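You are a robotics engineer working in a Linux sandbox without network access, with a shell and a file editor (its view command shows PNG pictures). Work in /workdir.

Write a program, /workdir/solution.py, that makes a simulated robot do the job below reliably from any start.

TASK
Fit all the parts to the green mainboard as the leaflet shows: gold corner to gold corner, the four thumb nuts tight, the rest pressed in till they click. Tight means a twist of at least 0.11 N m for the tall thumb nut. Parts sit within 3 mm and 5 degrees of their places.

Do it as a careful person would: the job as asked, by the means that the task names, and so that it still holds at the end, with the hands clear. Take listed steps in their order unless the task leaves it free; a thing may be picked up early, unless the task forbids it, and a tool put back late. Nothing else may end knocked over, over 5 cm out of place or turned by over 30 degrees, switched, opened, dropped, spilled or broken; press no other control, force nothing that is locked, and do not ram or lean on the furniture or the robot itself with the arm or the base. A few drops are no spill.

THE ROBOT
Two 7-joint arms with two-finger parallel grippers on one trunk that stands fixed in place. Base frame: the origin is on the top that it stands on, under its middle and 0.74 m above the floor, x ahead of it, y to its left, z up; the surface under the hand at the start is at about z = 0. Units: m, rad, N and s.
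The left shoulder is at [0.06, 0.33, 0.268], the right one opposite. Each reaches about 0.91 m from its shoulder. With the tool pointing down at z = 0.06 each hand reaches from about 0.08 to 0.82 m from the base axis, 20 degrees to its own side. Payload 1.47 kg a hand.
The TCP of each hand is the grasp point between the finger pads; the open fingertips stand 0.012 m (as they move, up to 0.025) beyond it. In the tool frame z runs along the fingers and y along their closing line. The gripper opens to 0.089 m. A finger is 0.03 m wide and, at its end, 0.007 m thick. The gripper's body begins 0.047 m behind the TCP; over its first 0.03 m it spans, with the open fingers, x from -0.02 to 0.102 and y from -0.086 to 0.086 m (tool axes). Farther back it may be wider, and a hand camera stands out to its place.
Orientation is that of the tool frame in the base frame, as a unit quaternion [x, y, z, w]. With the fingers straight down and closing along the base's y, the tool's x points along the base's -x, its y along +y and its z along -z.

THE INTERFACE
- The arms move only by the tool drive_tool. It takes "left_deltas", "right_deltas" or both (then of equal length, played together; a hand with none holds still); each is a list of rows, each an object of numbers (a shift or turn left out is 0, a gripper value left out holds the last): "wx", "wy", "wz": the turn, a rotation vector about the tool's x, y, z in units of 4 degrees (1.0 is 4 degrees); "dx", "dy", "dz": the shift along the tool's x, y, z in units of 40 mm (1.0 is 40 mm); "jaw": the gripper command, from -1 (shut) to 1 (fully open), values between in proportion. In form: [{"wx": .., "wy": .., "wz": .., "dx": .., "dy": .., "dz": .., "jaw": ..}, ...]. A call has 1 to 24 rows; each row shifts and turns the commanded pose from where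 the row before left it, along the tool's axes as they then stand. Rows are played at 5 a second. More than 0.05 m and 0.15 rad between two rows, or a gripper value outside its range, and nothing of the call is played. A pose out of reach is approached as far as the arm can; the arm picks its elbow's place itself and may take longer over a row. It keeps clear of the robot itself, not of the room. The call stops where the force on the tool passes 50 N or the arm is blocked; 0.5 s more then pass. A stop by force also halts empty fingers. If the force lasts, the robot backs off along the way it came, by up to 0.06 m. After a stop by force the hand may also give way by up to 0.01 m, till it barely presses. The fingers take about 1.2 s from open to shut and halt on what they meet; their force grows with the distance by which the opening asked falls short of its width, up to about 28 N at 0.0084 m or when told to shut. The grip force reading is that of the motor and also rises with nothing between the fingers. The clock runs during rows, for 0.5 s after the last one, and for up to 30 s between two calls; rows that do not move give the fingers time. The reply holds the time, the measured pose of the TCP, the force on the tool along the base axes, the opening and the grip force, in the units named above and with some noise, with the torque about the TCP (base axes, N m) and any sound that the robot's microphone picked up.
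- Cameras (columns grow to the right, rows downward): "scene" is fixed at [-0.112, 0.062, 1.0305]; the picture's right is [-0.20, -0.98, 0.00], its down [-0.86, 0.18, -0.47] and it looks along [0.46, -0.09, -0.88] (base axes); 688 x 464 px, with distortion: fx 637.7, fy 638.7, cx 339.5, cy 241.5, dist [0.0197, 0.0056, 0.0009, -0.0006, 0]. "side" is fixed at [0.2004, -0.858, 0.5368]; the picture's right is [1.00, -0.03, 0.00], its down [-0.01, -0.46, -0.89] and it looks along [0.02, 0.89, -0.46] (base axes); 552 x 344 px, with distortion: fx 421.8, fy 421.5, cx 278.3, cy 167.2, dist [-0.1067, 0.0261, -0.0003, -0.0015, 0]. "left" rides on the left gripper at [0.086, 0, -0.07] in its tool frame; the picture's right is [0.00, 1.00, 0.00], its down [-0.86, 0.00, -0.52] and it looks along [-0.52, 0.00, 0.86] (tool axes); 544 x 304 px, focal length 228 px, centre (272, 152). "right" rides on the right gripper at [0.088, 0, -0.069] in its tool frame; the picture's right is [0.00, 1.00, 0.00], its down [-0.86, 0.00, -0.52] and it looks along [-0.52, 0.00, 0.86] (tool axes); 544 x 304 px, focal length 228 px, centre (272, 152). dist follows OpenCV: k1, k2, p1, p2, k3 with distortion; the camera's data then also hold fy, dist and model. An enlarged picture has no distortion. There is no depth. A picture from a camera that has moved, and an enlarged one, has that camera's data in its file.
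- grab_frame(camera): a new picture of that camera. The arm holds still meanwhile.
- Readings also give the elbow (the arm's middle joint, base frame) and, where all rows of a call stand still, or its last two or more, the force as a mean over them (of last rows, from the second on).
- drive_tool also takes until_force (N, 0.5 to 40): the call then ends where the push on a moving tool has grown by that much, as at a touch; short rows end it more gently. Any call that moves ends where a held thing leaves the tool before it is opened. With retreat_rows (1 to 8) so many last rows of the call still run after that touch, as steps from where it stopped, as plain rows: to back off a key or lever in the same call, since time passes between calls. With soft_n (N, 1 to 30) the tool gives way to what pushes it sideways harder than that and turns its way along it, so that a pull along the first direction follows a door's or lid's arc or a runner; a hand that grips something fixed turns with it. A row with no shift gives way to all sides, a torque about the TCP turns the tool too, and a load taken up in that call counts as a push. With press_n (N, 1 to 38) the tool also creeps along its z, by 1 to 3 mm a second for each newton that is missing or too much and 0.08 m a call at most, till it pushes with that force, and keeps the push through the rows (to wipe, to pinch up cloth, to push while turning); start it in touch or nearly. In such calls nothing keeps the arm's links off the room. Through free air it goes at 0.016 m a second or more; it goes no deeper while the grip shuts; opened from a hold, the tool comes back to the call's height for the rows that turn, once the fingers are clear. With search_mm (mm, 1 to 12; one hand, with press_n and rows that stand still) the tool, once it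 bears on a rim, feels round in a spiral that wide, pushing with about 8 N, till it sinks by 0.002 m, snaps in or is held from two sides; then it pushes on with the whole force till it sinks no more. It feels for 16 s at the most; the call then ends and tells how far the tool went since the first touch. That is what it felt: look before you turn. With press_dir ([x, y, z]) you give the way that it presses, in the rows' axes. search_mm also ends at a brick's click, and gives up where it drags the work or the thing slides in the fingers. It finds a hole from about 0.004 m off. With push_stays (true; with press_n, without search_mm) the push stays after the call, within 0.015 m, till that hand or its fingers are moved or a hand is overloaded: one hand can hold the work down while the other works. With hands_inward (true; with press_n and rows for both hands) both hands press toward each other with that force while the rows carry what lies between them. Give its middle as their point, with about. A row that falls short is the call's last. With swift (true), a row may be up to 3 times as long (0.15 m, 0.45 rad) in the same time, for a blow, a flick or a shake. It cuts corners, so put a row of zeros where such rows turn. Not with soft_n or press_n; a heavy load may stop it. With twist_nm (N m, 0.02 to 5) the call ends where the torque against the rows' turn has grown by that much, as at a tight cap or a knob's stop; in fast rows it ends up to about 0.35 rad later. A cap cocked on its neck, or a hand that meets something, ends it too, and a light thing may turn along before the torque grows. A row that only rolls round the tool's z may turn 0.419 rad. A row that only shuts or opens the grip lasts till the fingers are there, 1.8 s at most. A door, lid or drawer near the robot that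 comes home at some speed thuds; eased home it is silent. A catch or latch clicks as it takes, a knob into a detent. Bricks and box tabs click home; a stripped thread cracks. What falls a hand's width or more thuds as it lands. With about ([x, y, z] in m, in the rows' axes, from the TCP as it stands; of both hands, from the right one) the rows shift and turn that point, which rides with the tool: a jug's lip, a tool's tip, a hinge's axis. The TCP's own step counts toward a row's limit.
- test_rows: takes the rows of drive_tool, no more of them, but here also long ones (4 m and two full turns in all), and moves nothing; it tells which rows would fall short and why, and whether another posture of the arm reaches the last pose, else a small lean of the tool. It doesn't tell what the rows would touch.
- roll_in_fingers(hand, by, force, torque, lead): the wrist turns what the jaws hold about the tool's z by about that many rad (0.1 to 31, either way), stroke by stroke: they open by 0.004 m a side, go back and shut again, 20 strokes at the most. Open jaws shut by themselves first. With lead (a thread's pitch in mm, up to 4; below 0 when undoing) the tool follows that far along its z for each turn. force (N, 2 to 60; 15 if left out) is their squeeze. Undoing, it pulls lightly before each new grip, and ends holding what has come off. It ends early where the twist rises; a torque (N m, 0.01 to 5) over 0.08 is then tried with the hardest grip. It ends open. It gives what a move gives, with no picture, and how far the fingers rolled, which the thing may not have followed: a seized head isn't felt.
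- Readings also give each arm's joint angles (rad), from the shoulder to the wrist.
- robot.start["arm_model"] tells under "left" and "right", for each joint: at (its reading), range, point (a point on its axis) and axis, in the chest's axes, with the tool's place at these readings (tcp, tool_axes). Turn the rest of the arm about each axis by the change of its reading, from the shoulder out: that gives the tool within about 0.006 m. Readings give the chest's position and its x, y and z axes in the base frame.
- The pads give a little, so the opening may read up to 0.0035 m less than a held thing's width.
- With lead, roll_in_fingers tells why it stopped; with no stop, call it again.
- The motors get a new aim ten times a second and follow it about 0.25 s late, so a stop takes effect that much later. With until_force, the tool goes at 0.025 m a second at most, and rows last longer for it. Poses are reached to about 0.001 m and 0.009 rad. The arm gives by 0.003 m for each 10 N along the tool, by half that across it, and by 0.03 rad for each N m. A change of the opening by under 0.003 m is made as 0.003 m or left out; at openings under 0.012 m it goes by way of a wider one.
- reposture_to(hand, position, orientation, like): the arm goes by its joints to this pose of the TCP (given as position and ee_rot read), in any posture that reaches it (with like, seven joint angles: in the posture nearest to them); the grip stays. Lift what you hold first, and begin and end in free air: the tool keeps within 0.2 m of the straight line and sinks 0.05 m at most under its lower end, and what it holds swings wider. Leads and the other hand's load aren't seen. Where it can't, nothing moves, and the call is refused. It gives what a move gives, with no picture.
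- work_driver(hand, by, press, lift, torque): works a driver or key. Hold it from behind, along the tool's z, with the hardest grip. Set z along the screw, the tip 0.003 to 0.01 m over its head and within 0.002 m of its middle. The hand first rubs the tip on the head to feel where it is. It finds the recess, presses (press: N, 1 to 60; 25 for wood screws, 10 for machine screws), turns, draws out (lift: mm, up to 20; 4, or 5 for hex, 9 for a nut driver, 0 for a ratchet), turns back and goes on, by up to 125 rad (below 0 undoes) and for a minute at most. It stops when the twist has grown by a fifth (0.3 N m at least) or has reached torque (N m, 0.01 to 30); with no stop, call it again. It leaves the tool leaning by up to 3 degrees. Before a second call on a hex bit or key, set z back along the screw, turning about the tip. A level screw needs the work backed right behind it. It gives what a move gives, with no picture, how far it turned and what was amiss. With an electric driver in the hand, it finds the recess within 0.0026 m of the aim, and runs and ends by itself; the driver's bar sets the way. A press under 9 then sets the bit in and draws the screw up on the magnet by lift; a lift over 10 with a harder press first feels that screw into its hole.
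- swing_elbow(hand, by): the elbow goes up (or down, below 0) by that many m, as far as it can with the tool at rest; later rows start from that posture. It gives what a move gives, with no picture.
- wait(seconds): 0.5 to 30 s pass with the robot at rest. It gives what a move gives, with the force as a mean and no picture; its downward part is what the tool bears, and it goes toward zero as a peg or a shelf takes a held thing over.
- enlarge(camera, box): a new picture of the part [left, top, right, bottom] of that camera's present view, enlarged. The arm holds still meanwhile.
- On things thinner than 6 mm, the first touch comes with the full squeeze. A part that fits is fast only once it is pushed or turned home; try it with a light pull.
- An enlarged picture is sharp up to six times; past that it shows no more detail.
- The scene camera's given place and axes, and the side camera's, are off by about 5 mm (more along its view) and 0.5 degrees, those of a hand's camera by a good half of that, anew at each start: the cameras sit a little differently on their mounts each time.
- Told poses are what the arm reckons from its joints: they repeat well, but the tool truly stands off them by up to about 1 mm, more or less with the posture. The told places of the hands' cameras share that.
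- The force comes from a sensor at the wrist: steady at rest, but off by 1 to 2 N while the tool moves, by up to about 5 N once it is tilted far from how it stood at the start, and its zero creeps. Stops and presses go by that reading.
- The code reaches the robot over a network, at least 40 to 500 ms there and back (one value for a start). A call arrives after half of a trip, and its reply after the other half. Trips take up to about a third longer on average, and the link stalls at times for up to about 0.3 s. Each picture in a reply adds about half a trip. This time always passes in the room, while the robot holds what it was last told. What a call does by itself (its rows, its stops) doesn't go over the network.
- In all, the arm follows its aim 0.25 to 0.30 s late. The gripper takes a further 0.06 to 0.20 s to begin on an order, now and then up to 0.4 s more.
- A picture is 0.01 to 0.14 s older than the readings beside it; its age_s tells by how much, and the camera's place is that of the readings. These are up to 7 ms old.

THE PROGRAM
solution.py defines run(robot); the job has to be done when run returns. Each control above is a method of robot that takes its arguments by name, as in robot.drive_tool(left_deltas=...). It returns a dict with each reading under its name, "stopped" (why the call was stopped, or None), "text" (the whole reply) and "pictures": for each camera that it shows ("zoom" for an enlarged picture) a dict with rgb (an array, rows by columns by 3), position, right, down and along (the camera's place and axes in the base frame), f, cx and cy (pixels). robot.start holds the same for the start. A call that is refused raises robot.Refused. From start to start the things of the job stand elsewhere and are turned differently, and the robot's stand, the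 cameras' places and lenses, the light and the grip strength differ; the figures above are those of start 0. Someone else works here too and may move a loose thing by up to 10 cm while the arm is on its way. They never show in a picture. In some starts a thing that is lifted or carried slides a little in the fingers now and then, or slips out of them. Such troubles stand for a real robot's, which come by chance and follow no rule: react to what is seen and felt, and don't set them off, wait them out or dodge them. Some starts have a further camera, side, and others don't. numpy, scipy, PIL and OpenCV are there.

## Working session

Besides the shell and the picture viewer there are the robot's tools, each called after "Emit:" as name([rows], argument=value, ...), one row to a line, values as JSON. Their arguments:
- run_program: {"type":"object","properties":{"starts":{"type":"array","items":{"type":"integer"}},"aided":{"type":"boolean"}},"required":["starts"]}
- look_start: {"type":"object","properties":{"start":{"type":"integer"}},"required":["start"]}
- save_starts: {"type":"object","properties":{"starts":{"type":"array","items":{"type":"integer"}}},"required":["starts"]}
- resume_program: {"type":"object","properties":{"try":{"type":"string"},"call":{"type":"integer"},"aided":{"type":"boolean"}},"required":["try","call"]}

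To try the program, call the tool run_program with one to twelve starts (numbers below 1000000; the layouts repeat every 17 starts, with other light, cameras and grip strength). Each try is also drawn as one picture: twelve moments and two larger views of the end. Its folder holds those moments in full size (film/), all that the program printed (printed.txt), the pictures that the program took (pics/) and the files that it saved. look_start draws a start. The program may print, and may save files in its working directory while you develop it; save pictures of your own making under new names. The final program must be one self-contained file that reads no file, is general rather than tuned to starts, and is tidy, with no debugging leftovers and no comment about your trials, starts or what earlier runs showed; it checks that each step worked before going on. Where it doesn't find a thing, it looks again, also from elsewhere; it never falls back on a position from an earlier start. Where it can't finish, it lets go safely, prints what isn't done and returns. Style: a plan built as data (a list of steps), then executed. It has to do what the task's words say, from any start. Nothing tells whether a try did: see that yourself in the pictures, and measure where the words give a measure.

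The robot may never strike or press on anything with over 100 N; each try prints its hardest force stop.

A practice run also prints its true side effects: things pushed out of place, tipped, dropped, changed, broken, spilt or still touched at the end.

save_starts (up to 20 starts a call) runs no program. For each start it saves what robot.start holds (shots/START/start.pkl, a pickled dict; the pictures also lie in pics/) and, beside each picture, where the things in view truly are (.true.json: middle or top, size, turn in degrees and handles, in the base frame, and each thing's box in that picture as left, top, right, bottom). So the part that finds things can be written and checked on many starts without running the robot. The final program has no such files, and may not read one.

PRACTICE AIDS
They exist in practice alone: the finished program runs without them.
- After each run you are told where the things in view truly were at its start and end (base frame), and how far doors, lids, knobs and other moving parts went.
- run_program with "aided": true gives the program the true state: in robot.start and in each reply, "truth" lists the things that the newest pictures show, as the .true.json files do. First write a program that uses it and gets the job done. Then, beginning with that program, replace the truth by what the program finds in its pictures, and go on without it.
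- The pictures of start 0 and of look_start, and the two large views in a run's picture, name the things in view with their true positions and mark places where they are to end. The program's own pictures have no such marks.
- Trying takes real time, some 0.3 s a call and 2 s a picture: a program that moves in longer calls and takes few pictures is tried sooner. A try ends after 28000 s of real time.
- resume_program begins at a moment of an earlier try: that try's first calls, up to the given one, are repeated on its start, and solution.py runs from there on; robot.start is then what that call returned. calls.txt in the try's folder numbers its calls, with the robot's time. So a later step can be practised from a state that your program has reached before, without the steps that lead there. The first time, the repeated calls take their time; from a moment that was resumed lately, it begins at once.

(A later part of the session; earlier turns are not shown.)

```bash
cd /workdir && cat src/50_hands.py
```

```text
# ---------------------------------------------------------------------------
# What is known of the bench, and moving the hands over it
# ---------------------------------------------------------------------------

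CLEARANCE = 14.0
WALL = 700.0
FLOOR = 40.0
STANDOFF = 55.0
NO_TOOL = np.zeros((0, 4))
WAITING_PLACES = ((340, 420, 380, 20), (190, 600, 400, 65), (40, 640, 400, 95))
JOINT_WEIGHTS = np.array([1.0, 1.0, 0.7, 0.7, 0.35, 0.35, 0.2])


class Setback(Exception):
    """Something did not go as planned, and the step has to be taken up afresh."""


@dataclass(eq=False)
class Part:
    kind: Kind
    pose: np.ndarray
    step: Step = None
    fast: bool = False
    misses: int = 0

    @property
    def centre(self):
        return apply(self.pose, self.kind.shape.centre)


class Bench:
    """The robot's last readings, and the things that have been seen on the bench."""

    def __init__(self, robot):
        self.robot, self.reply = robot, robot.start
        self.cameras = robot.start["pictures"]
        self.board = None
        self.camera_error = np.eye(4)
        self.fixtures = [(TRUNK, np.eye(4))]
        self.parts, self.mirages, self.traces = [], [], []
        self.clicks = 0
        self.hands = [Hand(self, side) for side in SIDES]
        self.rng = np.random.default_rng(0)

    def call(self, control, **arguments):
        try:
            reply = getattr(self.robot, control)(**arguments)
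        except self.robot.Refused as refusal:
            raise Setback(f"the robot refused {control}: {refusal}") from None
        self.reply = {**self.reply, **reply}
        self.clicks += any(line.startswith("heard") and ("snap" in line or "click" in line)
                           for line in reply["text"].splitlines())
        for hand in self.hands:
            if hand.held:
                hand.held.pose = hand.pose @ hand.hold
        return reply

    def furnish(self, board, leaflet):
        self.board = board
        self.fixtures = [(TRUNK, np.eye(4)), leaflet] + [
            (shape, board) for shape in (BOARD, TRAY, MAT, HOLDERS, NEIGHBOURS)]

    def things(self, but=()):
        return self.fixtures + [(p.kind.body, p.pose) for p in self.parts if p not in but]

    def loose(self, kind=None):
        return [p for p in self.parts if p.step is None and kind in (None, p.kind)]

    def missing(self, kind):
        return sum(s.kind is kind for s in PLAN) - sum(p.kind is kind for p in self.parts)

    def lose(self, part, mirage=False):
        """Forget the part, but for the place at which to look for it first, or not to see it again."""
        self.parts.remove(part)
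        self.traces.append(apply(inverse(self.board), part.centre)[:2])
        self.mirages += [(part.kind, part.centre)] * mirage

    def level(self, point):
        """The height on which a thing would lie at this point."""
        x, y, _ = apply(inverse(self.board), point)
        return max((z for shape, z in ((MAT, 12), (TRAY, PCB_TOP), (PEDESTAL, 22))
                    if shape.distance(np.array([x, y, 10])) <= 0), default=0)


def moved_balls(T, shape):
    return np.c_[apply(T, shape.balls[:, :3]), shape.balls[:, 3]]


def apart(centres, radii, other_centres, other_radii):
    """For each set of spheres, its least distance from the other spheres."""
    squares = (dot(centres, centres)[..., None] + dot(other_centres, other_centres)[..., None, :]
               - 2 * centres @ other_centres.swapaxes(-1, -2))
    return (np.sqrt(np.abs(squares)) - radii[:, None] - other_radii).min((-1, -2))


class Hand:
    """One arm with its gripper and camera.

    Its aim is the pose that it was last told; its trail are the postures that it came by.
    """

    def __init__(self, bench, side):
        self.bench, self.side = bench, side
        self.bias = np.zeros(3)
        self.camera_error = np.eye(4)
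        self.held, self.hold, self.span = None, None, 0.0
        self.aim, self.trail = self.pose, []

    def reading(self, name):
        return np.array(self.bench.reply[f"{self.side}_{name}"], float)

    @property
    def other(self):
        return self.bench.hands[1 - SIDES.index(self.side)]

    @property
    def pose(self):
        return pose(Rotation.from_quat(self.reading("ee_rot")).as_matrix(),
                    1000 * self.reading("position") + self.bias)

    @property
    def joints(self):
        return self.reading("joint angles")

    @property
    def width(self):
        return 1000 * float(self.reading("grip_width"))

    @property
    def tool_balls(self):
        """Spheres round the gripper and what it holds, in the tool's frame."""
        rows = gripper(self.width).balls
        return np.vstack([rows, moved_balls(self.hold, self.held.kind.body)]) if self.held else rows

    @property
    def shoulder(self):
        """The spheres round that part of the arm which stays in place."""
        return tuple(column[:2] for column in self.balls(self.joints, NO_TOOL))

    def balls(self, joints, tool=None):
        """Centres and radii of spheres round the arm and its tool."""
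        tool = self.tool_balls if tool is None else tool
        frames = link_poses(self.side, joints)
        links = frames[..., BALL_LINKS, :3, :]
        centres = (links[..., :3] @ BALL_CENTRES[self.side][..., None])[..., 0] + links[..., 3]
        ends = tool[:, :3] @ frames[..., 6, :3, :3].swapaxes(-1, -2) + frames[..., 6, None, :3, 3]
        return np.concatenate([centres, ends], -2), np.r_[BALL_RADII, tool[:, 3]]

    def balls_at(self, *postures):
        """The spheres for all of these postures together."""
        return tuple(np.concatenate(column) for column in zip(*map(self.balls, postures)))

    def screens(self):
        """The shapes with which the arm and its gripper can stand in a camera's way."""
        links = Shape([rod(x, y, 1.7 * r, z - 0.8 * r, z + 0.8 * r)
                       for (x, y, z), r in zip(*self.balls(self.joints, NO_TOOL))])
        return [(links, np.eye(4)), (gripper(self.width), self.pose)]

    def clearance(self, joints, tool=None, partner=None, floor=0.0):
        """How much room each posture leaves; partner is the other arm's spheres."""
        centres, radii = self.balls(joints, tool)
        points, size = centres[:, FOREARM], radii[FOREARM]
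        room = np.minimum.reduce([nearness(points, self.bench.things([self.held]), size + 2 * CLEARANCE),
                                  points[..., 2] - floor, WALL - points[..., 0]])
        return np.minimum.reduce([
            (room - size).min(1), apart(centres, radii, *(partner or self.other.balls(self.other.joints))),
            apart(centres[:, WRIST], radii[WRIST], centres[:, UPPER_ARM], radii[UPPER_ARM])])

    def posture(self, T, near=None, tool=None, partner=None, room=CLEARANCE / 2):
        """The best free posture that puts the tool at T, and its cost; None if there is none."""
        q = postures(self.side, shift(*-self.bias) @ T, 90, 0.15)
        start = self.joints if near is None else near
        cost = strain(q) + (0.04 if near is None else 6.0) * (((q - start) * JOINT_WEIGHTS) ** 2).sum(1)
        best = np.argsort(cost)[:30:2] if near is None else np.argsort(cost)[:4]
        if not len(best):
            return None
        free = self.clearance(q[best], tool, partner)
        cost = np.where(free > room, cost[best] + np.maximum(1.5 * CLEARANCE - free, 0) / 20, np.inf)
        return (q[best[cost.argmin()]], cost.min()) if cost.min() < 8 else None

    def gate(self, T, joints, way, tool=None, partner=None):
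        """The nearest pose from T along the way at which the tool is in free air, and its posture."""
        for reach in range(0, 101, 20):
            P = shift(*reach * way) @ T
            found = self.posture(P, joints, tool, partner, room=5)
            if found:
                return P, found[0]
        return None

    def route(self, goal, effort=120, partner=None):
        """Postures that lead clear of everything from the present one to the goal, or None."""
        start = self.joints
        ends = link_poses(self.side, np.array([start, goal]))[:, 6]
        lowest = min((centres[:, 2] - radii).min() for centres, radii in map(self.balls, (start, goal)))
        floor = np.clip(lowest - CLEARANCE, 0, FLOOR)
        room = partial(self.clearance, partner=partner, floor=floor)
        slack = room(np.array([start, goal])) - 1

        def passable(a, b):
            way = np.linspace(a, b, 4 + int(45 * np.abs((b - a) * JOINT_WEIGHTS).sum()))
            tool = link_poses(self.side, way)[:, 6]
            gone = np.linalg.norm(tool[:, None, :3, 3] - ends[:, :3, 3], axis=-1)
            needed = np.minimum(CLEARANCE, (slack + 0.12 * gone).min(1))
            return (room(way) > needed).all()

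        if passable(start, goal):
            return [goal]
        if not effort:
            return None
        nodes = [start, goal] + [q for q in self.trail if np.abs(q - start).max() > 0.1]
        for q, T in ((start, ends[0]), (goal, ends[1])):
            for move in ((0, 0, 40), (0, 0, 100), (0, 0, 200), -70 * T[:3, 2], (-80, 0, 60)):
                found = self.posture(shift(*move) @ T, q, partner=partner)
                nodes += [found[0]] if found else []
        blends = self.bench.rng.random((120, 1)) * (goal - start) + start + self.bench.rng.normal(
            (0, -0.3, 0, 0, 0, 0, 0), 0.35, (120, 7))
        blends = blends[((blends > JOINT_LOW + 0.1) & (blends < JOINT_HIGH - 0.1)).all(1)]
        nodes = np.vstack([nodes, blends[room(blends) > CLEARANCE][:24] if len(blends) else blends])
        lengths = np.linalg.norm((nodes[:, None] - nodes) * JOINT_WEIGHTS, axis=-1) + 0.3
        lengths[0, 1] = lengths[1, 0] = 0
        checked = set()
        for _ in range(effort):
            before = dijkstra(lengths, indices=1, return_predecessors=True)[1]
            path = [0]
            while before[path[-1]] >= 0:
                path.append(before[path[-1]])
            if len(path) == 1:
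                break
            for edge in zip(path, path[1:]):
                if edge not in checked and not passable(*nodes[list(edge)]):
                    lengths[edge] = lengths[edge[::-1]] = 0
                    break
                checked.add(edge)
            else:
                return list(nodes[path[1:]])
        return None

    def swing(self, goal, T=None):
        """Go straight by the joints, in stretches that keep the tool near its line."""
        way = np.linspace(self.joints, goal, 15)
        tool = link_poses(self.side, way)[:, 6]
        p = tool[:, :3, 3]
        if (np.linalg.norm(p - np.linspace(p[0], p[-1], 15), axis=1).max() > 110
                or p[:, 2].min() < min(p[0, 2], p[-1, 2]) - 25
                or np.abs((goal - way[0])[:6]).max() > 1.7):
            self.swing(way[7])
            return self.swing(goal, T)
        told = tool[-1] if T is None else shift(*-self.bias) @ T
        reply = self.bench.call(
            "reposture_to", hand=self.side, position=(told[:3, 3] / 1000).tolist(),
            orientation=Rotation.from_matrix(told[:3, :3]).as_quat().tolist(), like=goal.tolist())
        self.settle(reply, shift(*self.bias) @ told)
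        if reply["stopped"]:
            raise Setback(f"the {self.side} arm was stopped: {reply['stopped']}")

    def travel(self, T, route):
        """Go through free air along the route, which ends at the pose T."""
        self.trail = [self.joints, *route, *self.trail][:8]
        for q in route[:-1]:
            self.swing(q)
        self.swing(route[-1], T)

    def settle(self, reply, aim):
        """Note where a move has left the hand, and whether it still has its load."""
        self.aim = self.pose if reply["stopped"] else aim
        log(self, reply, aim)  # DEV
        if self.held and ("left the tool" in (reply["stopped"] or "") or self.width < 0.5 * self.span):
            part, self.held = self.held, None
            self.bench.lose(part)
            raise Setback(f"the {part.kind.name} slipped out of the fingers")

    def slide(self, T, step=12.0, rest=2, **options):
        """Move the tool along a straight line to T."""
        twist = rotvec(self.aim[:3, :3].T @ T[:3, :3])
        way = T[:3, 3] - self.aim[:3, 3]
        count = max(min(np.linalg.norm(way) / step, 24 - rest), np.linalg.norm(twist) / 0.05, 1)
        count = min(int(np.ceil(count)), 24 - rest)
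        rows, R = [], self.aim[:3, :3]
        for _ in range(count):
            values = np.r_[R.T @ way / 40, np.degrees(twist) / 4] / count
            rows.append(dict(zip(("dx", "dy", "dz", "wx", "wy", "wz"), values.tolist())))
            R = R @ Rotation.from_rotvec(twist / count).as_matrix()
        reply = self.bench.call("drive_tool", **{f"{self.side}_deltas": rows + [{}] * rest}, **options)
        self.settle(reply, T)
        return reply

    def set_opening(self, width):
        jaw = float(np.clip(2 * width / FULL_OPENING - 1, -1, 1))
        self.settle(self.bench.call("drive_tool", **{f"{self.side}_deltas": [{"jaw": jaw}]}), self.aim)

    def enter(self, T, joints, way):
        """Travel to the nearest free pose along the way from T; an idle other arm makes room."""
        other = self.other
        for place in range(len(WAITING_PLACES)):
            gate = self.gate(T, joints, way, partner=None if other.held else other.shoulder)
            if gate and not other.held:
                other.stand_by(self.balls_at(joints, gate[1]), place)
            route = gate and self.route(gate[1])
            if route:
                return self.travel(gate[0], route)
        raise Setback(f"no room for the {self.side} hand to come near")

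    def advance(self, T, **options):
        """Slide to T, ready to stop at a touch; tell whether the tool got there."""
        if distance(self.aim, T) > 0.1 or angle_between(self.aim, T) > 0.1:
            self.slide(T, **{"step": 4.0, "until_force": 7.0, **options})
        return distance(self.pose, T) < 3

    def withdraw(self, least, way=None):
        """Back off along the way or the fingers, at least so far, into free air."""
        way = -self.pose[:3, 2] if way is None else way
        T = shift(*least * way) @ self.aim
        self.slide((self.gate(T, self.joints, way) or (T,))[0], step=8.0, rest=0)

    def let_go(self, opening):
        self.held = None
        self.set_opening(opening)
        self.withdraw(STANDOFF)

    def stand_by(self, partner=None, first=0, insist=True):
        """Take the arm out of the way, to its own side; if need be, an idle other arm goes first."""
        s = 1 if self.side == "left" else -1
        for x, y, z, yaw in WAITING_PLACES[first:]:
            T = shift(x, s * y, z) @ turn(Z, s * yaw) @ turn(X, 180)
            found = self.posture(T, partner=partner, room=2 * CLEARANCE - 1)
            if found and distance(self.pose, T) < 20:
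                return
            route = found and self.route(found[0])
            if route:
                return self.travel(T, route)
        if insist and not self.other.held:
            self.other.stand_by(insist=False)
            return self.stand_by(partner, first, False)
        raise Setback(f"no free way for the {self.side} arm to a place where it can wait")
```

```bash
cd /workdir && cat src/30_vision.py src/60_looking.py src/62_survey.py
```

```text
# ---------------------------------------------------------------------------
# Pictures, and fitting solid models to them
# ---------------------------------------------------------------------------

# For each colour: its hue and the tolerance on that, then its range of saturation and of brightness.
COLOURS = {
    "red": (357, 16, 0.42, 1.1, 0.06, 1.1), "orange": (24, 9, 0.45, 1.1, 0.20, 1.1),
    "copper": (21, 16, 0.22, 1.1, 0.08, 1.1), "gold": (40, 14, 0.26, 1.1, 0.13, 1.1),
    "yellow": (49, 9, 0.42, 1.1, 0.20, 1.1), "green": (135, 35, 0.20, 1.1, 0.06, 1.1),
    "blue": (218, 16, 0.46, 1.1, 0.06, 1.1), "purple": (263, 20, 0.31, 1.1, 0.12, 1.1),
    "white": (0, 360, -0.1, 0.22, 0.34, 1.1), "metal": (0, 360, -0.1, 0.24, 0.16, 1.1),
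    "black": (0, 360, -0.1, 1.1, -0.1, 0.29)}
SQUARE = np.ones((3, 3), np.uint8)


def likeness(hsv, colour):
    """How well each pixel agrees with the named colour, from 0 to 1."""
    hue, tolerance, dull, vivid, dark, bright = COLOURS[colour]
    h, s, v = np.moveaxis(hsv, -1, 0)
    margins = ((tolerance - np.abs((h - hue + 180) % 360 - 180)) / 8, (s - dull) / 0.12,
               (vivid - s) / 0.12, (v - dark) / 0.1, (bright - v) / 0.1)
    return np.clip(0.5 + np.minimum.reduce(margins), 0, 1)


def slopes(rgb, blur):
    """The colour gradients of a picture, scaled so that its grain stays under about 1."""
    tone = cv2.GaussianBlur((rgb.astype(np.float32) / 255) ** 0.75, (0, 0), blur)
    gx, gy = cv2.Sobel(tone, -1, 1, 0), cv2.Sobel(tone, -1, 0, 1)
    size = np.sqrt(dot(gx[::3, ::3], gx[::3, ::3]) + dot(gy[::3, ::3], gy[::3, ::3]))
    grain = 2.2 * np.percentile(np.r_[size[size > 0], 0], 30) + 0.012
    return gx / grain, gy / grain


def sample(image, pixels):
    pixels = pixels.astype(np.float32)
    return cv2.remap(image, pixels[..., 0], pixels[..., 1], cv2.INTER_LINEAR)


def hidden(points, eye, things):
    """Whether any of the posed shapes stands between each point and the eye."""
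    result, middle = np.zeros(len(points), bool), points.mean(0)
    if things:
        sight = eye - middle
        towards = np.array([T[:3, :3] @ shape.centre + T[:3, 3] for shape, T in things]) - middle
        aside = towards - np.clip(towards @ sight / (sight @ sight), 0, 1)[:, None] * sight
        for (shape, T), room in zip(things, length(aside) - length(points - middle).max()):
            if room < shape.radius:
                result |= shape.hides((points - T[:3, 3]) @ T[:3, :3], (eye - T[:3, 3]) @ T[:3, :3])
    return result


class View:
    """A picture without distortion; T is its camera's pose (x right, y down, z ahead)."""

    def __init__(self, rgb, T, f, cx, cy):
        self.rgb, self.T, self.f, self.c = np.ascontiguousarray(rgb), T, f, np.array([cx, cy])
        self.size = np.array(rgb.shape[1::-1])
        self.screens = []

    @property
    def eye(self):
        return self.T[:3, 3]

    @cached_property
    def slopes(self):
        return slopes(self.rgb, 1.1)

    @cached_property
    def hsv(self):
        return cv2.cvtColor(cv2.GaussianBlur(self.rgb.astype(np.float32) / 255, (0, 0), 1.0),
                            cv2.COLOR_RGB2HSV)

    def project(self, points):
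        q = (points - self.eye) @ self.T[:3, :3]
        return self.c + self.f * q[..., :2] / np.maximum(q[..., 2:], 1.0)

    def cast(self, points, z):
        """Where the lines of sight through the points meet the level z."""
        rays = points - self.eye
        return self.eye + rays * ((z - self.eye[2]) / rays[..., 2:])

    def scale(self, point):
        """Pixels for each mm at that point."""
        return self.f / max((point - self.eye) @ self.T[:3, 2], 1.0)

    def shows(self, points, others=()):
        """Whether each point is in the picture, and not behind a gripper or one of the others."""
        uv = self.project(points)
        seen = ((uv > 3) & (uv < self.size - 4)).all(-1)
        if seen.any():
            lifted = (points + 1.5 * unit(self.eye - points))[seen]
            seen[seen] = ~hidden(lifted, self.eye, (*self.screens, *others))
        return seen

    def looks(self, points, colour):
        """How well the picture agrees with the colour at each point."""
        columns, rows = np.clip(self.project(points), 0, self.size - 1).round().astype(int).T
        return likeness(self.hsv[rows, columns], colour)

    def edge_strength(self, pixels, normals):
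        """How strong an edge with these normals is at these pixels (n by m by 2)."""
        gx, gy = (sample(g, pixels) for g in self.slopes)
        nx, ny = normals.astype(np.float32).T[:, :, None, None]
        across, along = gx * nx + gy * ny, gy * nx - gx * ny
        return length(across) - 1.2 * length(along)


class Tracing:
    """The edges of a shape that a picture should show, and where it does show edges."""

    def __init__(self, view, shape, T, others, most):
        local, tangent, weight = shape.outline(apply(inverse(T), view.eye), most)
        points = apply(T, local)
        self.view, self.scale = view, view.scale(apply(T, shape.centre))
        along = view.project(apply(T, local + tangent)) - view.project(points)
        weight = weight * np.minimum(length(along) / self.scale, 1)
        keep = view.shows(points, others) & (weight > 0.1)
        self.local, self.tangent, self.weight = local[keep], tangent[keep], weight[keep]
        self.whole = weight.sum() + 1e-9

    def match(self, T, reach):
        """For each point the best edge within reach: its offset, quality and plane of sight."""
        view, sigma = self.view, max(reach * self.scale, 1.5)
        if not len(self.local):
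            return np.zeros(0), np.zeros(0), np.zeros((0, 3))
        uv = view.project(apply(T, self.local))
        along = unit(view.project(apply(T, self.local + self.tangent)) - uv)
        normal = along[:, ::-1] * [-1, 1]
        stride = max(1.0, sigma / 6)
        n = int(np.ceil(2.2 * sigma / stride))
        steps = np.arange(-n, n + 1) * stride
        line = uv[:, None] + steps[:, None] * normal[:, None]
        g = sum(view.edge_strength(line + s * along[:, None], normal) for s in (-1.5, 1.5)) / 2
        inner = g[:, 1:-1]
        peak = (inner >= g[:, :-2]) & (inner > g[:, 2:]) & (inner > 0.7)
        worth = peak * np.sqrt(np.clip(inner, 0, 30)) * np.exp(-0.5 * (steps[1:-1] / sigma) ** 2)
        rows, best = np.arange(len(g)), worth.argmax(1) + 1
        a, b, c = g[rows, best - 1], g[rows, best], g[rows, best + 1]
        between = np.clip(0.5 * (a - c) / np.minimum(a - 2 * b + c, -1e-6), -0.5, 0.5)
        offset = steps[best] + stride * between
        quality = peak[rows, best - 1] * np.clip((b - 0.4) / 2.0, 0, 1)
        planes = unit(np.c_[view.f * normal, dot(view.c - uv, normal) - offset])
        return offset, quality, planes @ view.T[:3, :3].T

    def agreement(self, T):
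        """The weighted number of points that lie on an edge."""
        offset, quality, _ = self.match(T, 0.5)
        near = np.exp(-0.5 * (offset / max(0.5 * self.scale, 1.1)) ** 2)
        return (self.weight * quality * near).sum()


def fit(shape, T, views, spread, reaches=(2.0, 1.2, 0.7, 0.4), others=(), pivot=None, most=260):
    """Move the shape from T till its edges lie on those of the pictures.

    Spread is how far it is likely to be off, in mm and degrees, along the pivot's axes.
    """
    pivot = pose(None, apply(T, shape.centre)) if pivot is None else pivot
    from_pivot, axes = inverse(pivot) @ T, pivot[:3, :3]
    stiffness = 1 / (np.asarray(spread) * np.repeat([1, np.pi / 180], 3)) ** 2
    v, traced = np.zeros(6), np.full(6, np.inf)
    for reach in reaches:
        if np.abs((v - traced) * np.repeat([1, 50], 3)).max() > 3:
            tracings, traced = [Tracing(view, shape, T, others, most) for view in views], v
        matches = [tracing.match(T, reach) for tracing in tracings]
        for _ in range(2):
            H, g = np.diag(stiffness), stiffness * v
            for t, (_, quality, planes) in zip(tracings, matches):
                points = apply(T, t.local)
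                miss = dot(points - t.view.eye, planes)
                J = np.c_[planes @ axes, np.cross(points - apply(pivot, v[:3]), planes) @ axes]
                noise = max(0.2, 0.5 / t.scale)
                w = 40 * t.weight * quality / t.whole / noise ** 2 / (1 + (2 * miss / reach) ** 2)
                H, g = H + (J.T * w) @ J, g + (J.T * w) @ miss
            v = v - np.linalg.solve(H, g)
            T = pivot @ step_pose(v) @ from_pivot
    return T


def judge(shape, T, views, others=()):
    """How well the pictures bear out the shape at T: by edges, by colours, and the share seen."""
    edges, colours, seen = np.zeros(2), np.zeros(2), 0.0
    for view in views:
        tracing = Tracing(view, shape, T, others, 300)
        edges += tracing.agreement(T), tracing.weight.sum()
        seen += tracing.weight.sum() / tracing.whole / len(views)
        points, names, weight = shape.patches(apply(inverse(T), view.eye), 150)
        points = apply(T, points)
        weight = weight * view.shows(points, others)
        for name in set(names):
            k = names == name
            colours += weight[k] @ view.looks(points[k], name), weight[k].sum()
    return edges[0] / (edges[1] + 1), colours[0] / (colours[1] + 0.5), seen


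def merit(shape, T, views, others=()):
    """The judgement as one number: 0 for nothing there, 1 for a perfect match.

    A pose that would explain only a small patch of the pictures counts for less.
    """
    edges, colours, seen = judge(shape, T, views, others)
    bulk = np.mean([shape.bulk(apply(inverse(T), view.eye)) for view in views])
    return edges * np.sqrt(colours) * min(1.0, seen / 0.6) * bulk


class Chart:
    """A picture redrawn on a level square, for trying a shape at all its cells at once."""

    def __init__(self, view, centre, half, pitch):
        self.view, self.centre, self.pitch = view, np.asarray(centre, float), pitch
        self.middle = int(half / pitch)
        x, y = np.meshgrid(*[np.arange(-self.middle, self.middle + 1) * pitch] * 2)
        grid = self.centre + np.stack([x, y, 0 * x], -1)
        blur = 0.4 * pitch * view.scale(self.centre) + 0.1
        rgb = sample(cv2.GaussianBlur(view.rgb, (0, 0), blur), view.project(grid))
        self.hsv = cv2.cvtColor(rgb.astype(np.float32) / 255, cv2.COLOR_RGB2HSV)
        gx, gy = slopes(rgb, 0.6)
        xx, xy, yy = dot(gx, gx), dot(gx, gy), dot(gy, gy)
        size = np.sqrt(xx + yy)
        self.angle = np.arctan2(2 * xy, xx - yy) / 2
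        self.strength = np.clip((size - 1) / 4, 0, 1) * (size > 0.8 * cv2.dilate(size, SQUARE))
        self.ground = view.cast(grid[::2, ::2], 0)
        self.shown = np.ones(self.ground.shape[:2], bool)
        self.cover([])

    def cover(self, things):
        """Leave out what these things hide."""
        self.shown &= self.view.shows(self.ground, things)
        self.open = cv2.erode(cv2.resize(self.shown.astype(np.uint8), self.angle.shape), SQUARE)
        self.layers = {}
        return self

    def cells(self, points):
        flat = self.view.cast(points, self.centre[2]) - self.centre
        return np.round(np.clip(flat[:, :2] / self.pitch, -9999, 9999)).astype(np.int32)

    def layer(self, key):
        """The evidence at each cell for a colour, or for an edge in one of eight directions."""
        if key not in self.layers:
            if key in COLOURS:
                layer = np.where(self.open, likeness(self.hsv, key), 0.2) - 0.5
            else:
                along = np.maximum(np.cos(2 * self.angle - key * np.pi / 4), 0) ** 2
                along = (along * self.strength * self.open).astype(np.float32)
                wide = cv2.dilate(along, SQUARE)
                layer = 0.3 * along + 0.7 * wide - 0.5 * cv2.blur(wide, (11, 11))
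            self.layers[key] = layer.astype(np.float32)
        return self.layers[key]

    def total(self, cells, keys, weights):
        """For each cell, the weighted sum of the keyed layers at these offsets from it."""
        n = len(self.open)
        result = np.zeros((n, n), np.float32)
        weights = weights / (weights.sum() + 1e-9)
        for (x, y), key, w in zip(cells.tolist(), keys.tolist(), weights.tolist()):
            if max(abs(x), abs(y)) < n:
                to = result[max(-y, 0):n - max(y, 0), max(-x, 0):n - max(x, 0)]
                layer = self.layer(key)[max(y, 0):n + min(y, 0), max(x, 0):n + min(x, 0)]
                cv2.scaleAdd(layer, w, to, to)
        return result

    def places(self, shape, T, count=1, detail=70):
        """Slide the shape over the level from T; the scores and poses of its best places."""
        eye, level = apply(inverse(T), self.view.eye), self.centre[2]
        local, tangent, weight = shape.outline(eye, detail)
        a, b = (self.view.cast(apply(T, p), level) for p in (local, local + tangent))
        across = np.round(np.arctan2((b - a)[:, 0], (a - b)[:, 1]) * 8 / np.pi).astype(int) % 8
        weight = weight * np.minimum(length(b - a), 1)
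        score = self.total(self.cells(a), across, weight)
        points, names, weight = shape.patches(eye, detail // 2)
        score += 0.5 * self.total(self.cells(apply(T, points)), names, weight)
        score *= shape.bulk(eye)
        depth = (apply(T, shape.centre) - self.view.eye)[2] / (level - self.view.eye[2])
        found = []
        for _ in range(count):
            _, best, _, cell = cv2.minMaxLoc(score)
            found.append((best, shift(*(np.array(cell) - self.middle) * self.pitch * depth) @ T))
            cv2.circle(score, cell, int(0.3 * shape.radius / self.pitch), -1, -1)
        return found

    def search(self, shape, poses, count=1, detail=70):
        """The best places for all of the poses, the best first."""
        return sorted((place for T in poses for place in self.places(shape, T, count, detail)),
                      key=lambda place: -place[0])
# ---------------------------------------------------------------------------
# Taking pictures
# ---------------------------------------------------------------------------

def camera_view(picture, error=np.eye(4), bias=(0, 0, 0)):
    R = Rotation.from_matrix(np.stack([picture[k] for k in ("right", "down", "along")], 1))
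    T = pose(R.as_matrix(), 1000 * np.array(picture["position"]) + bias)
    return View(picture["rgb"], T @ error, picture["f"], picture["cx"], picture["cy"])


def photograph(bench, hand, point=None, size=None):
    """An enlarged picture that is size high at the point, by a hand's camera or from above."""
    name = hand.side if hand else "scene"
    error, bias = (hand.camera_error, hand.bias) if hand else (bench.camera_error, np.zeros(3))
    whole = camera_view(bench.cameras[name], error)
    if hand:
        whole.T = hand.pose @ LENS @ error
    corner, extent = np.zeros(2), whole.size.astype(float)
    if point is not None:
        extent *= np.clip(size * whole.scale(point) / extent[1], 1 / 6, 1)
        corner = np.clip(whole.project(point) - extent / 2, 0, whole.size - extent)
    bounds = np.floor(10 * np.r_[corner, corner + extent]) / 10
    reply = bench.call("enlarge", camera=name, box=bounds.tolist())
    view = camera_view(reply["pictures"]["zoom"], error, bias)
    for h in bench.hands:
        view.screens += [(fingers(h.width), h.pose)] if h is hand else h.screens()
    dump(view, hand)  # DEV
    return view


def find_view(hand, target, size, earlier=(), slant=25, but=(), reach=175.0, partner=None):
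    """Move the hand's camera to where it sees the target points best.

    The line of sight is to lean by about slant degrees and to differ from the earlier views'.
    """
    bench, point = hand.bench, target.mean(0)
    things = bench.things(but) + hand.other.screens()
    tool = np.vstack([gripper(FULL_OPENING).balls, fingers(0).balls])

    def viewing(azimuth, lean, stretch):
        far = max(reach, 1.6 * size) * stretch
        off_axis = 34 - np.degrees(np.arctan(size / 2 / far))
        sight = rotation(Y, -off_axis) @ Z
        R = rotation(Z, azimuth) @ rotation(Y, lean - off_axis) @ rotation(X, 180)
        T = pose(R, point - R @ (LENS[:3, 3] + far * sight))
        overlap = max([R @ sight @ unit(point - E[:3, 3]) for E in earlier], default=0)
        cost = abs(lean - slant) / 25 + max(55 - np.degrees(np.arccos(overlap)), 0) / 9 + stretch
        yield cost
        found = hand.posture(T, tool=tool, partner=partner, room=CLEARANCE)
        if found:
            eye = apply(T, LENS[:3, 3])
            cost += found[1] + 7 * hidden(target + 2 * unit(eye - target), eye, things).mean()
            for effort, extra in ((0, 0.0), (40, 1.0)):
                yield cost + extra
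                route = hand.route(found[0], effort)
                if route:
                    yield SimpleNamespace(cost=cost + extra, T=T, route=route)

    best = choose((viewing(azimuth + bench.rng.uniform(-5, 5), lean, stretch)
                   for azimuth in range(0, 360, 30) for lean in (12, 25, 40, 55, 70)
                   for stretch in (1, 1.45)), 25)
    if best is None:
        raise Setback(f"the {hand.side} camera cannot get a view")
    say('VIEW', hand.side, f'{best.cost:.1f}', len(best.route))  # DEV
    hand.travel(best.T, best.route)


def look(hand, target, size, earlier=(), slant=25, but=()):
    find_view(hand, target, size, [view.T for view in earlier], slant, but)
    return photograph(hand.bench, hand, target.mean(0), size)
# ---------------------------------------------------------------------------
# Finding the board, and squaring the cameras up with it
# ---------------------------------------------------------------------------

def board_from_above(view):
    """The pose of the board in a picture of the whole bench, or None."""
    chart = Chart(view, (330, 0, PCB_TOP), 520, 3.0)
    _, T = chart.search(BOARD, [shift(330) @ turn(Z, a) for a in range(0, 360, 4)], detail=200)[0]
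    T = fit(BOARD, T, [view], (10, 10, 0.01, 0.01, 0.01, 3), (4, 3, 2, 1.5), most=600)
    edges, colours, seen = judge(BOARD, T, [view])
    return T if edges > 0.4 and colours > 0.35 and seen > 0.8 else None


def leaflet_from_above(view, board):
    """The pose of the leaflet that stands behind the board, or None."""
    chart = Chart(view, apply(board, (0, 260, 120)), 330, 3.0).cover([(MAT, board)])
    stances = [board @ shift(0, 190) @ turn(Z, a) @ LEAFLET_LEAN for a in range(-20, 21, 2)]
    fits = []
    for _, T in chart.search(LEAFLET, stances, 2, detail=160)[:12]:
        foot = view.cast(T[:3, 3], 0)
        fits.append(fit(LEAFLET, pose(T[:3, :3], foot), [view], (10, 10, 0.1, 0.7, 0.1, 3),
                        (4, 3, 2, 1.5), pivot=pose(board[:3, :3], foot)))
    best = max(fits, key=lambda T: judge(LEAFLET, T, [view])[0])
    return best if judge(LEAFLET, best, [view])[0] > 0.5 else None


def looked_at(view, z):
    return view.cast(view.eye + view.T[:3, :3] @ np.r_[(view.size / 2 - view.c) / view.f, 1], z)


def board_in(view, guess, near):
    """The pose of the board as one picture has it; near tells that the guess is close."""
    point = looked_at(view, PCB_TOP)
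    if not near:
        guess = Chart(view, point, 130, 1.5).search(BOARD, [guess], detail=500)[0][1]
    return fit(BOARD, guess, [view], (4, 4, 6, 0.6, 0.6, 0.6),
               (3, 2, 1.2, 0.8, 0.5, 0.3)[2 * near:], pivot=pose(None, point), most=900)


def square_up(shots, board):
    """From each hand's pictures of the board: its camera's error, its bias, and the board's pose."""
    def unpack(x):
        return ([(step_pose(v[:6]), v[6:]) for v in x[:18].reshape(2, 9)],
                board @ step_pose([x[18], x[19], 0, 0, 0, x[20]]))

    def correction(x, k, view):
        error, bias = unpack(x)[0][k]
        return shift(*bias) @ view.T @ error @ inverse(view.T)

    def misses(x):
        rows = [x[:18] / np.tile([3, 3, 3, 0.008, 0.008, 0.008, 0.6, 0.6, 0.45], 2)]
        for (k, view), T, point in zip(views, seen, points):
            D = correction(x, k, view) @ T @ inverse(unpack(x)[1])
            rows.append(np.r_[(apply(D, point) - point) / 0.3, rotvec(D[:3, :3]) / 0.002])
        return np.concatenate(rows)

    views = [(k, view) for k, own in enumerate(shots) for view in own]
    points = [looked_at(view, PCB_TOP) for _, view in views]
    x = np.zeros(21)
    for near in (False, True, True):
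        seen = [board_in(view, inverse(correction(x, k, view)) @ unpack(x)[1], near) for k, view in views]
        x = least_squares(misses, x, loss="soft_l1", x_scale="jac").x
    say('CAL', np.sqrt((misses(x)[18:].reshape(-1,6)**2).mean(0))*[.3,.3,.3,.115,.115,.115], x[6:9], x[15:18], x[:3], x[9:12])  # DEV
    if np.median(np.abs(misses(x))) > 1.5:
        raise Setback("the hand cameras' pictures of the board do not agree")
    return unpack(x)


def get_bearings(bench):
    """Find the board and what stands round it, and square all the cameras up with the board."""
    for hand in bench.hands:
        hand.slide(shift(z=max(400 - hand.pose[2, 3], 0)) @ hand.aim, step=30, rest=0)
    bench.fixtures = [(TRUNK, np.eye(4)), (UNSEEN, np.eye(4))]
    for place in range(len(WAITING_PLACES)):
        for hand in bench.hands:
            hand.stand_by(first=place)
        above = photograph(bench, None)
        board = board_from_above(above)
        leaflet = None if board is None else leaflet_from_above(above, board)
        if leaflet is not None:
            break
    if board is None:
        raise Setback("the mainboard is not to be seen")
    behind = (LEAFLET_ROOM, board) if leaflet is None else (LEAFLET, leaflet)
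    bench.furnish(board, behind)
    bench.fixtures.append((PARTS_ROOM, board))
    shots = [[], []]
    for hand, views in zip(bench.hands, shots):
        for size, slant, x, y in ((250, 15, 0, 0), (130, 40, 30, -20), (130, 25, 0, 50),
                                  (130, 40, 30, -20), (130, 25, 0, 0)):
            views.append(look(hand, apply(board, [(x, y, 65)]), size, views, slant))
        hand.stand_by()
    errors, true_board = square_up(shots, board)
    for hand, (error, bias) in zip(bench.hands, errors):
        hand.camera_error, hand.bias = hand.camera_error @ error, hand.bias + bias
        hand.aim = shift(*bias) @ hand.aim
    closer = photograph(bench, None, apply(board, (0, 0, PCB_TOP)), 260)
    amend = true_board @ inverse(
        fit(BOARD, board, [above, closer], (5, 5, 10, 0.6, 0.6, 0.6), (2, 1.2, 0.8, 0.5), most=900))
    bench.camera_error = bench.camera_error @ inverse(above.T) @ amend @ above.T
    above.T = amend @ above.T
    leaflet = leaflet_from_above(above, true_board)
    bench.furnish(true_board, behind if leaflet is None else (LEAFLET, leaflet))
```

```bash
cd /workdir && cat src/64_finding.py src/90_run.py; cat dev/main.py; cat go.sh; cat dev/devlog.py
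```

```text
# ---------------------------------------------------------------------------
# Finding the parts
# ---------------------------------------------------------------------------

NEAR_SPOTS = [(x, y) for x in (-300, -100, 100, 300) for y in (-120, 100)]
FAR_SPOTS = [(x, y) for x in (-500, -300, -100, 100, 300, 500) for y in (-300, -120, 100, 300)
             if (x, y) not in NEAR_SPOTS]
SURE, PLAUSIBLE = 0.38, 0.25


def best_sighting(bench, kind, charts):
    """The merit and the pose of the likeliest part of this kind on the charts."""
    shape, others = kind.shape, bench.things()
    places = [(score, T, chart.view) for chart in charts if chart.pitch == kind.pitch
              and (chart.layer(kind.colour) > 0).sum() * chart.pitch ** 2 > 0.04 * shape.radius ** 2
              for score, T in chart.search(shape, shift(*chart.centre[:2], 10) @ kind.stances(False), 3)]
    tried, best = [], (0.0, None)
    for _, T, view in sorted(places, key=lambda place: -place[0]):
        centre = apply(T, shape.centre)
        if len(tried) == 28:
            break
        if (sum(np.linalg.norm(centre - p) < 12 for p in tried) >= 4
                or any(k is kind and np.linalg.norm((centre - p)[:2]) < 12 for k, p in bench.mirages)):
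            continue
        tried.append(centre)
        T = shift(*view.cast(centre, centre[2] - 10 + bench.level(centre)) - centre) @ T
        T = fit(shape, T, [view], (3, 3, 1, 12, 12, 6), (2.5, 1.5, 1.0, 0.6), most=120)
        if not impossible(bench, kind, T, bench.parts):
            best = max(best, (merit(shape, T, [view], others), T), key=lambda item: item[0])
    return best


def clash(kind, T, part):
    """Whether a part of this kind at T would take the room of the known part."""
    points = apply(inverse(part.pose) @ T, kind.body.balls[:, :3])
    return (part.kind.body.distance(points) < 2).mean() > 0.3


def impossible(bench, kind, T, parts):
    """Whether a part of this kind at T would be in the bench, in a holder or in one of the parts."""
    middle = apply(inverse(bench.board) @ T, kind.body.centre)
    return (apply(T, kind.body.wire)[:, 2].min() < -5 or HOLDERS.distance(middle) < 1
            or any(clash(kind, T, part) for part in parts))


def scan(bench, views, least, on_board=False):
    """Add those of the missing parts that the pictures show at least so clearly."""
    bare = (MAT, HOLDERS, BOARD, TRAY) if on_board else (MAT, HOLDERS)
    known = [thing for thing in bench.things() if thing[0] not in bare]
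    kinds = [kind for kind in KINDS if bench.missing(kind) > 0]
    charts = [Chart(view, looked_at(view, 20), 170, pitch).cover(known)
              for pitch in {kind.pitch for kind in kinds} for view in views]
    for kind in kinds:
        if kind in (NARROW_SINK, NUT):
            charts = [chart.cover([(HOLDERS, bench.board)]) for chart in charts]
        while bench.missing(kind) > 0:
            score, T = best_sighting(bench, kind, charts)
            say('SIGHT', kind.name, f'{score:.2f}', '' if T is None else bf(T))  # DEV
            if score < least:
                break
            bench.parts.append(Part(kind, T))
            charts = [chart.cover([(kind.body, T)]) for chart in charts]


def survey(bench, spots=NEAR_SPOTS):
    """Look from above: forget the parts that have gone, and add those that are missing."""
    for hand in bench.hands:
        hand.stand_by()
    views = [photograph(bench, None, apply(bench.board, (*at, 10)), 300) for at in spots]
    for part in bench.loose():
        shape, others = part.kind.shape, bench.things([part])
        view = max(views, key=lambda v: judge(shape, part.pose, [v], others)[2])
        T = fit(shape, part.pose, [view], (2, 2, 1, 3, 3, 3), others=others)
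        if judge(shape, T, [view], others)[2] > 0.6 and merit(shape, T, [view], others) < PLAUSIBLE:
            bench.parts.remove(part)
    scan(bench, views, SURE)
    return views


def sweep(bench, spots, done, least=SURE, on_board=False):
    """Look over these spots with the hands' cameras, till done says that it is enough."""
    for at in spots:
        if done():
            break
        point = apply(bench.board, (*at, 20))
        hand = nearer_hand(bench, point)
        with suppress(Setback):
            hand.other.stand_by()
            scan(bench, [look(hand, point + 50 * np.array([X, Y, -X, -Y]), 200, slant=12)], least, on_board)


def nearer_hand(bench, point):
    return bench.hands[int(point[1] < 0)]


def search(bench, done):
    """Look for missing parts, ever wider and closer, till done says that it is enough."""
    traces, bench.traces = bench.traces, []
    sweep(bench, traces, done, on_board=True)
    if done():
        return
    views = survey(bench)

    def hidden_share(at):
        points = apply(bench.board, [(at[0] + x, at[1] + y, 10) for x in range(-90, 91, 30) for y in range(-60, 61, 30)])
        return 1 - np.any([view.shows(points, [(TRUNK, np.eye(4))]) for view in views], 0).mean()

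    spots = sorted(((x, y) for x in (300, 150, 0, -150, -300) for y in (-160, -20, 120)),
                   key=lambda at: -hidden_share(at))
    for stage in (lambda: sweep(bench, [at for at in spots if hidden_share(at) > 0.1], done),
                  lambda: scan(bench, views, SURE, True), lambda: scan(bench, views, PLAUSIBLE),
                  lambda: sweep(bench, spots, done, on_board=True), lambda: survey(bench, FAR_SPOTS),
                  lambda: sweep(bench, FAR_SPOTS, done), bench.mirages.clear):
        if not done():
            stage()


def meeting_point(views, points):
    """Where the two lines of sight through the points come closest, and by how much they miss."""
    a, b = (unit(point - view.eye) for view, point in zip(views, points))
    between, cosine = views[1].eye - views[0].eye, a @ b
    near = views[0].eye + a * (between @ (a - cosine * b)) / (1 - cosine ** 2)
    far = views[1].eye + b * (between @ (cosine * a - b)) / (1 - cosine ** 2)
    return (near + far) / 2, np.linalg.norm(near - far)


def guesses(bench, part, views):
    """Poses near the part's own that two pictures suggest, the best first."""
    kind, centre = part.kind, part.centre
    charts = [Chart(view, centre, kind.shape.radius + 30, 0.85 * kind.pitch) for view in views[:2]]
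    found = []
    for T in kind.stances(True):
        T = shift(*centre - apply(T, kind.shape.centre)) @ T
        for (first, A), (second, B) in itertools.product(*(
                chart.places(kind.shape, T, 1 + (kind in (NUT, MEMORY)), 60) for chart in charts)):
            point, miss = meeting_point(views[:2], [apply(P, kind.shape.centre) for P in (A, B)])
            score = first + second - 0.025 * miss - 0.004 * np.linalg.norm(point - centre)
            found.append((score, shift(*point - centre) @ T))
    return [T for _, T in sorted(found, key=lambda item: -item[0])]


def polish(shape, T, views, others, rng, spread=(2.2, 2.2, 2.2, 4, 4, 4), patience=14, pivot=None):
    """Jolt a fitted pose out of false rests, such as one fin further on; its merit and pose."""
    best, left = (merit(shape, T, views, others), T), patience
    pivot = T @ shift(*shape.centre) if pivot is None else pivot
    reaches = (2.5, 1.5, 0.8, 0.5)[max(spread[:3]) < 4:]
    while left:
        v = 1.5 * rng.normal(size=6) * spread * np.repeat([1, np.pi / 180], 3) * (rng.random(6) < 0.45)
        T = fit(shape, pivot @ step_pose(v) @ inverse(pivot) @ best[1], views, spread, reaches, others, pivot, 120)
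        back = apply(T, shape.wire[::9]) - apply(best[1], shape.wire[::9])
        score = merit(shape, T, views, others) if np.abs(back).max() > 0.5 else 0
        left = patience if score > best[0] + 0.01 else left - 1
        best = max(best, (score, T), key=lambda item: item[0])
    return best


def marked_way(kind, T, views, others):
    """Of the poses that look like T, the one that has the kind's coloured mark where it is seen."""
    if kind.guises == 1:
        return T
    mark = Shape(kind.solids[-1:])

    def agreement(P):
        points = [apply(P, mark.patches(apply(inverse(P), view.eye), 40)[0]) for view in views]
        seen = np.concatenate([view.looks(p, mark.colour[0])[view.shows(p, others)]
                               for view, p in zip(views, points)])
        return (seen.sum() + 1) / (len(seen) + 3)

    return max((T @ turn(Z, 360 * k / kind.guises) for k in range(kind.guises)), key=agreement)


def pinpoint(bench, part, views, settled=(), enough=1.0):
    """Set the part's pose as the pictures have it, and tell how well they bear it out.

    It cannot be where a settled part is. A first fit that is good enough ends the search.
    """
    kind, others = part.kind, bench.things([part])

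    def rated(T):
        barred = impossible(bench, kind, T, settled)
        moved = length(apply(T, kind.shape.centre) - part.centre)
        return 0.0 if barred else merit(kind.shape, T, views, others) * min(1.0, 1.1 - moved / 100), T

    def tried(T):
        return rated(fit(kind.shape, T, views, (3, 3, 3, 10, 10, 10), (2.5, 2, 1.3, 0.8, 0.5), others, most=120))

    results = [tried(part.pose)]
    if results[0][0] < enough:
        starts = []
        for T in guesses(bench, part, views)[:150]:
            if len(starts) < 14 and not any(clash(kind, T, p) for p in settled) and all(
                    angle_between(T, S) > 14 or distance(T, S) > 8 for S in starts):
                starts.append(T)
        results = sorted(results + [tried(T) for T in starts], key=lambda result: -result[0])
    results += [rated(polish(kind.shape, results[0][1], views, others, bench.rng)[1])]
    score, T = max(results, key=lambda result: result[0])
    say('PIN', kind.name, np.array([r[0] for r in results[:6]]), f'-> {score:.2f}', bf(T))  # DEV
    if score > PLAUSIBLE:
        part.pose = fit(kind.shape, marked_way(kind, T, views, others), views, (1, 1, 1, 4, 4, 4),
                        (0.6, 0.4, 0.35), others, most=400)
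    return score


def examine(hand, part):
    """Take a close look at a loose part and at those next to it."""
    bench, views = hand.bench, []
    size = 2 * part.kind.shape.radius + 70
    for slant in (20, 35, 35):
        views.insert(0, look(hand, apply(part.pose, shuffled(part.kind.body.wire)[:30]), size, views, slant, [part]))
        score = len(views) > 1 and pinpoint(bench, part, views)
        if score > SURE:
            break
    if score < PLAUSIBLE:
        bench.lose(part, mirage=True)
        raise Setback(f"the {part.kind.name} is not where it was seen")
    settled = [part]
    for other in bench.loose():
        if other is not part and gap(other.kind.body, other.pose, [(part.kind.body, part.pose)], 35) < 35:
            if judge(other.kind.shape, other.pose, views, bench.things([other]))[2] > 0.4:
                if pinpoint(bench, other, views, settled, enough=0.5) > PLAUSIBLE:
                    settled.append(other)
    return views
# ---------------------------------------------------------------------------
# Carrying the plan out
# ---------------------------------------------------------------------------

ATTEMPTS = 9


def get_clear(bench, wholly):
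    """After a setback, take the hands back into free air, or wholly out of the way."""
    for hand in bench.hands:
        with suppress(Setback):
            if hand.clearance(hand.joints[None])[0] < 0:
                hand.withdraw(20, Z if hand.held and not hand.other.held else None)
    for hand in bench.hands * wholly:
        with suppress(Setback):
            if not hand.held:
                hand.stand_by()


def fit_part(bench, step, attempt):
    """Take the step up from wherever it stands, and bring it to its end."""
    holder = next((hand for hand in bench.hands if hand.held), None)
    if holder and (attempt % 3 == 2 or holder.held.kind is not step.kind):
        put_down(holder)
    if not any(hand.held for hand in bench.hands) and not any(p.step is step for p in bench.parts):
        fetch(bench, step, 0.5 * attempt)
    if any(hand.held for hand in bench.hands):
        deliver(bench, step)
    fasten(bench, next(p for p in bench.parts if p.step is step))


def persevere(bench, action):
    """Do the action, again after each setback; tell whether it was done."""
    for attempt in range(ATTEMPTS):
        try:
            action(attempt)
            return True
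        except Setback as setback:
            print(f"setback: {setback}")
            say('SETBACK', setback, NN[0])  # DEV
            get_clear(bench, attempt > 0)
    return False


def run(robot):
    bench = Bench(robot)
    BB[0] = bench  # DEV
    remaining = list(PLAN)
    if persevere(bench, lambda attempt: get_bearings(bench)):
        persevere(bench, lambda attempt: search(bench, lambda: len(bench.parts) == len(PLAN)))
        while remaining and persevere(bench, lambda attempt: fit_part(bench, remaining[0], attempt)):
            remaining.pop(0)
    for hand in bench.hands:
        persevere(bench, lambda attempt: hand.held and put_down(hand))
    for hand in bench.hands:
        persevere(bench, lambda attempt: hand.stand_by())
    print("not done: " + ", ".join(step.kind.name for step in remaining) if remaining else "all parts are fitted")
def dev_restore(robot,f):
    s,cams=pickle.load(open(f,'rb')); robot.start.setdefault('pictures',{})
    b=Bench(robot); BB[0]=b; b.cameras=cams; b.camera_error=s['camera_error']; b.traces=s['traces']
    b.furnish(s['board'],(LEAFLET,s['leaflet'][0]) if s['leaflet'] else (LEAFLET_ROOM,s['board']))
    b.parts=[Part(KINDS[k],T,None if i is None else PLAN[i],f) for (k,T,i),f in zip(s['parts'],s['fast'])]
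    for h,d in zip(b.hands,s['hands']):
        h.__dict__.update(d); h.held=None if d['held'] is None else b.parts[d['held']]
    return b
def mark(b,tag):
    say('=====',tag,'clock',b.reply['clock'],'pic',NN[0])
    pickle.dump((state(b),{k:{**c,'rgb':np.zeros_like(c['rgb'])[...,:1]} for k,c in b.cameras.items()}),open(f'state_{tag}.pk','wb'))
def told(b,kind):
    nm={'processor':'new processor','memory stick':'red memory stick','thumb nut':'tall thumb nut'}.get(kind.name,kind.name)
    for t in b.reply.get('truth') or []:
        if t['name']==nm: say('TRUTH',nm,apply(inverse(b.board),1000*np.array(t['centre'])).round(1),t['yaw'],t['tilt'])
def run(robot):
    global ATTEMPTS; ATTEMPTS=TRIES
    try:
        if RESUME: b=dev_restore(robot,RESUME)
        else:
            b=Bench(robot); BB[0]=b
            persevere(b,lambda a:get_bearings(b)); persevere(b,lambda a:search(b,lambda:len(b.parts)==len(PLAN)))
        bad=[]
        for i in STEPS:
            mark(b,i)
            if not persevere(b,lambda a:fit_part(b,PLAN[i],a)):
                bad.append(i)
                for hand in b.hands: persevere(b,lambda a:hand.held and put_down(hand))
            told(b,PLAN[i].kind)
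        mark(b,'end')
        for hand in b.hands: persevere(b,lambda a:hand.stand_by())
        print('failed',bad,'clock',b.reply['clock'],'cpu',round(time.process_time()))
    except Exception:
        say(traceback.format_exc()); print(traceback.format_exc()[-600:])
#!/bin/bash
# go.sh STEPS [RESUME file] [extra dev files]
cd /workdir; echo "TRIES=${TRIES:-3}; STEPS=$1; RESUME='${2:+/workdir/$2}'" > dev/opt.py; shift; shift; python build.py dev/opt.py dev/main.py "$@"
import pickle,time,os,traceback
cv2.setNumThreads(1)
np.set_printoptions(precision=2,suppress=True,linewidth=220)
LOGS=[None]; BB=[None]; NN=[0]
def say(*a):
    if LOGS[0] is None: LOGS[0]=open(os.environ.get('LOGF','log.txt'),'w')
    c=BB[0].reply.get('clock',0) if BB[0] else 0
    print(f'[{c:.0f}|{time.process_time():.0f}]',*a,file=LOGS[0]); LOGS[0].flush()
def bf(T):
    B=BB[0].board if BB[0] and BB[0].board is not None else np.eye(4)
    M=inverse(B)@T; return f'{M[:3,3].round(1)} r{np.degrees(rotvec(M[:3,:3])).round(1)}'
def log(hand,reply,aim):
    BB[0]=hand.bench; P=hand.pose
    extra=[l for l in reply['text'].split('\n') if l and not l.startswith(('clock','left_','right_','chest','left joints','right joints','stopped'))]
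    st=(reply['stopped'] or '').replace('the force on the tool changed by as much as was asked','TOUCH').split(';')[0]
    B=hand.bench.board if hand.bench.board is not None else np.eye(4)
    say('   .',hand.side[0],apply(inverse(B),P[:3,3]).round(1),'e',(B[:3,:3].T@(P[:3,3]-aim[:3,3])).round(1),f'{angle_between(P,aim):.1f}','F',hand.reading('wrist_force'),f'w{hand.width:.1f}','q',hand.joints.round(1),st,'|'.join(extra))
def keep(tag,obj):
    NN[0]+=1; pickle.dump(obj,open(f'{NN[0]:03d}_{tag}.pkl','wb'))
DUMP=[True]
def dump(v,hand):
    b=BB[0]
    if b is None or not DUMP[0]: return
    v.n=NN[0]+1
    keep(hand.side if hand else 'scene',dict(jpg=cv2.imencode('.png',v.rgb,[cv2.IMWRITE_PNG_COMPRESSION,1])[1],T=v.T,f=v.f,c=v.c,screens=[(s.solids,T) for s,T in v.screens],state=state(b),truth=b.reply.get('truth')))
def state(b):
    return dict(board=b.board,leaflet=[T for s,T in b.fixtures if s is LEAFLET],parts=[(KINDS.index(p.kind),p.pose,None if p.step is None else [s is p.step for s in PLAN].index(True)) for p in b.parts],
        hands=[dict(bias=h.bias,camera_error=h.camera_error,aim=h.aim,hold=h.hold,span=h.span,held=b.parts.index(h.held) if h.held else None) for h in b.hands],camera_error=b.camera_error,
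        fast=[p.fast for p in b.parts],traces=b.traces,reply={k:v for k,v in b.reply.items() if k not in('pictures','truth','arm_model')})
```

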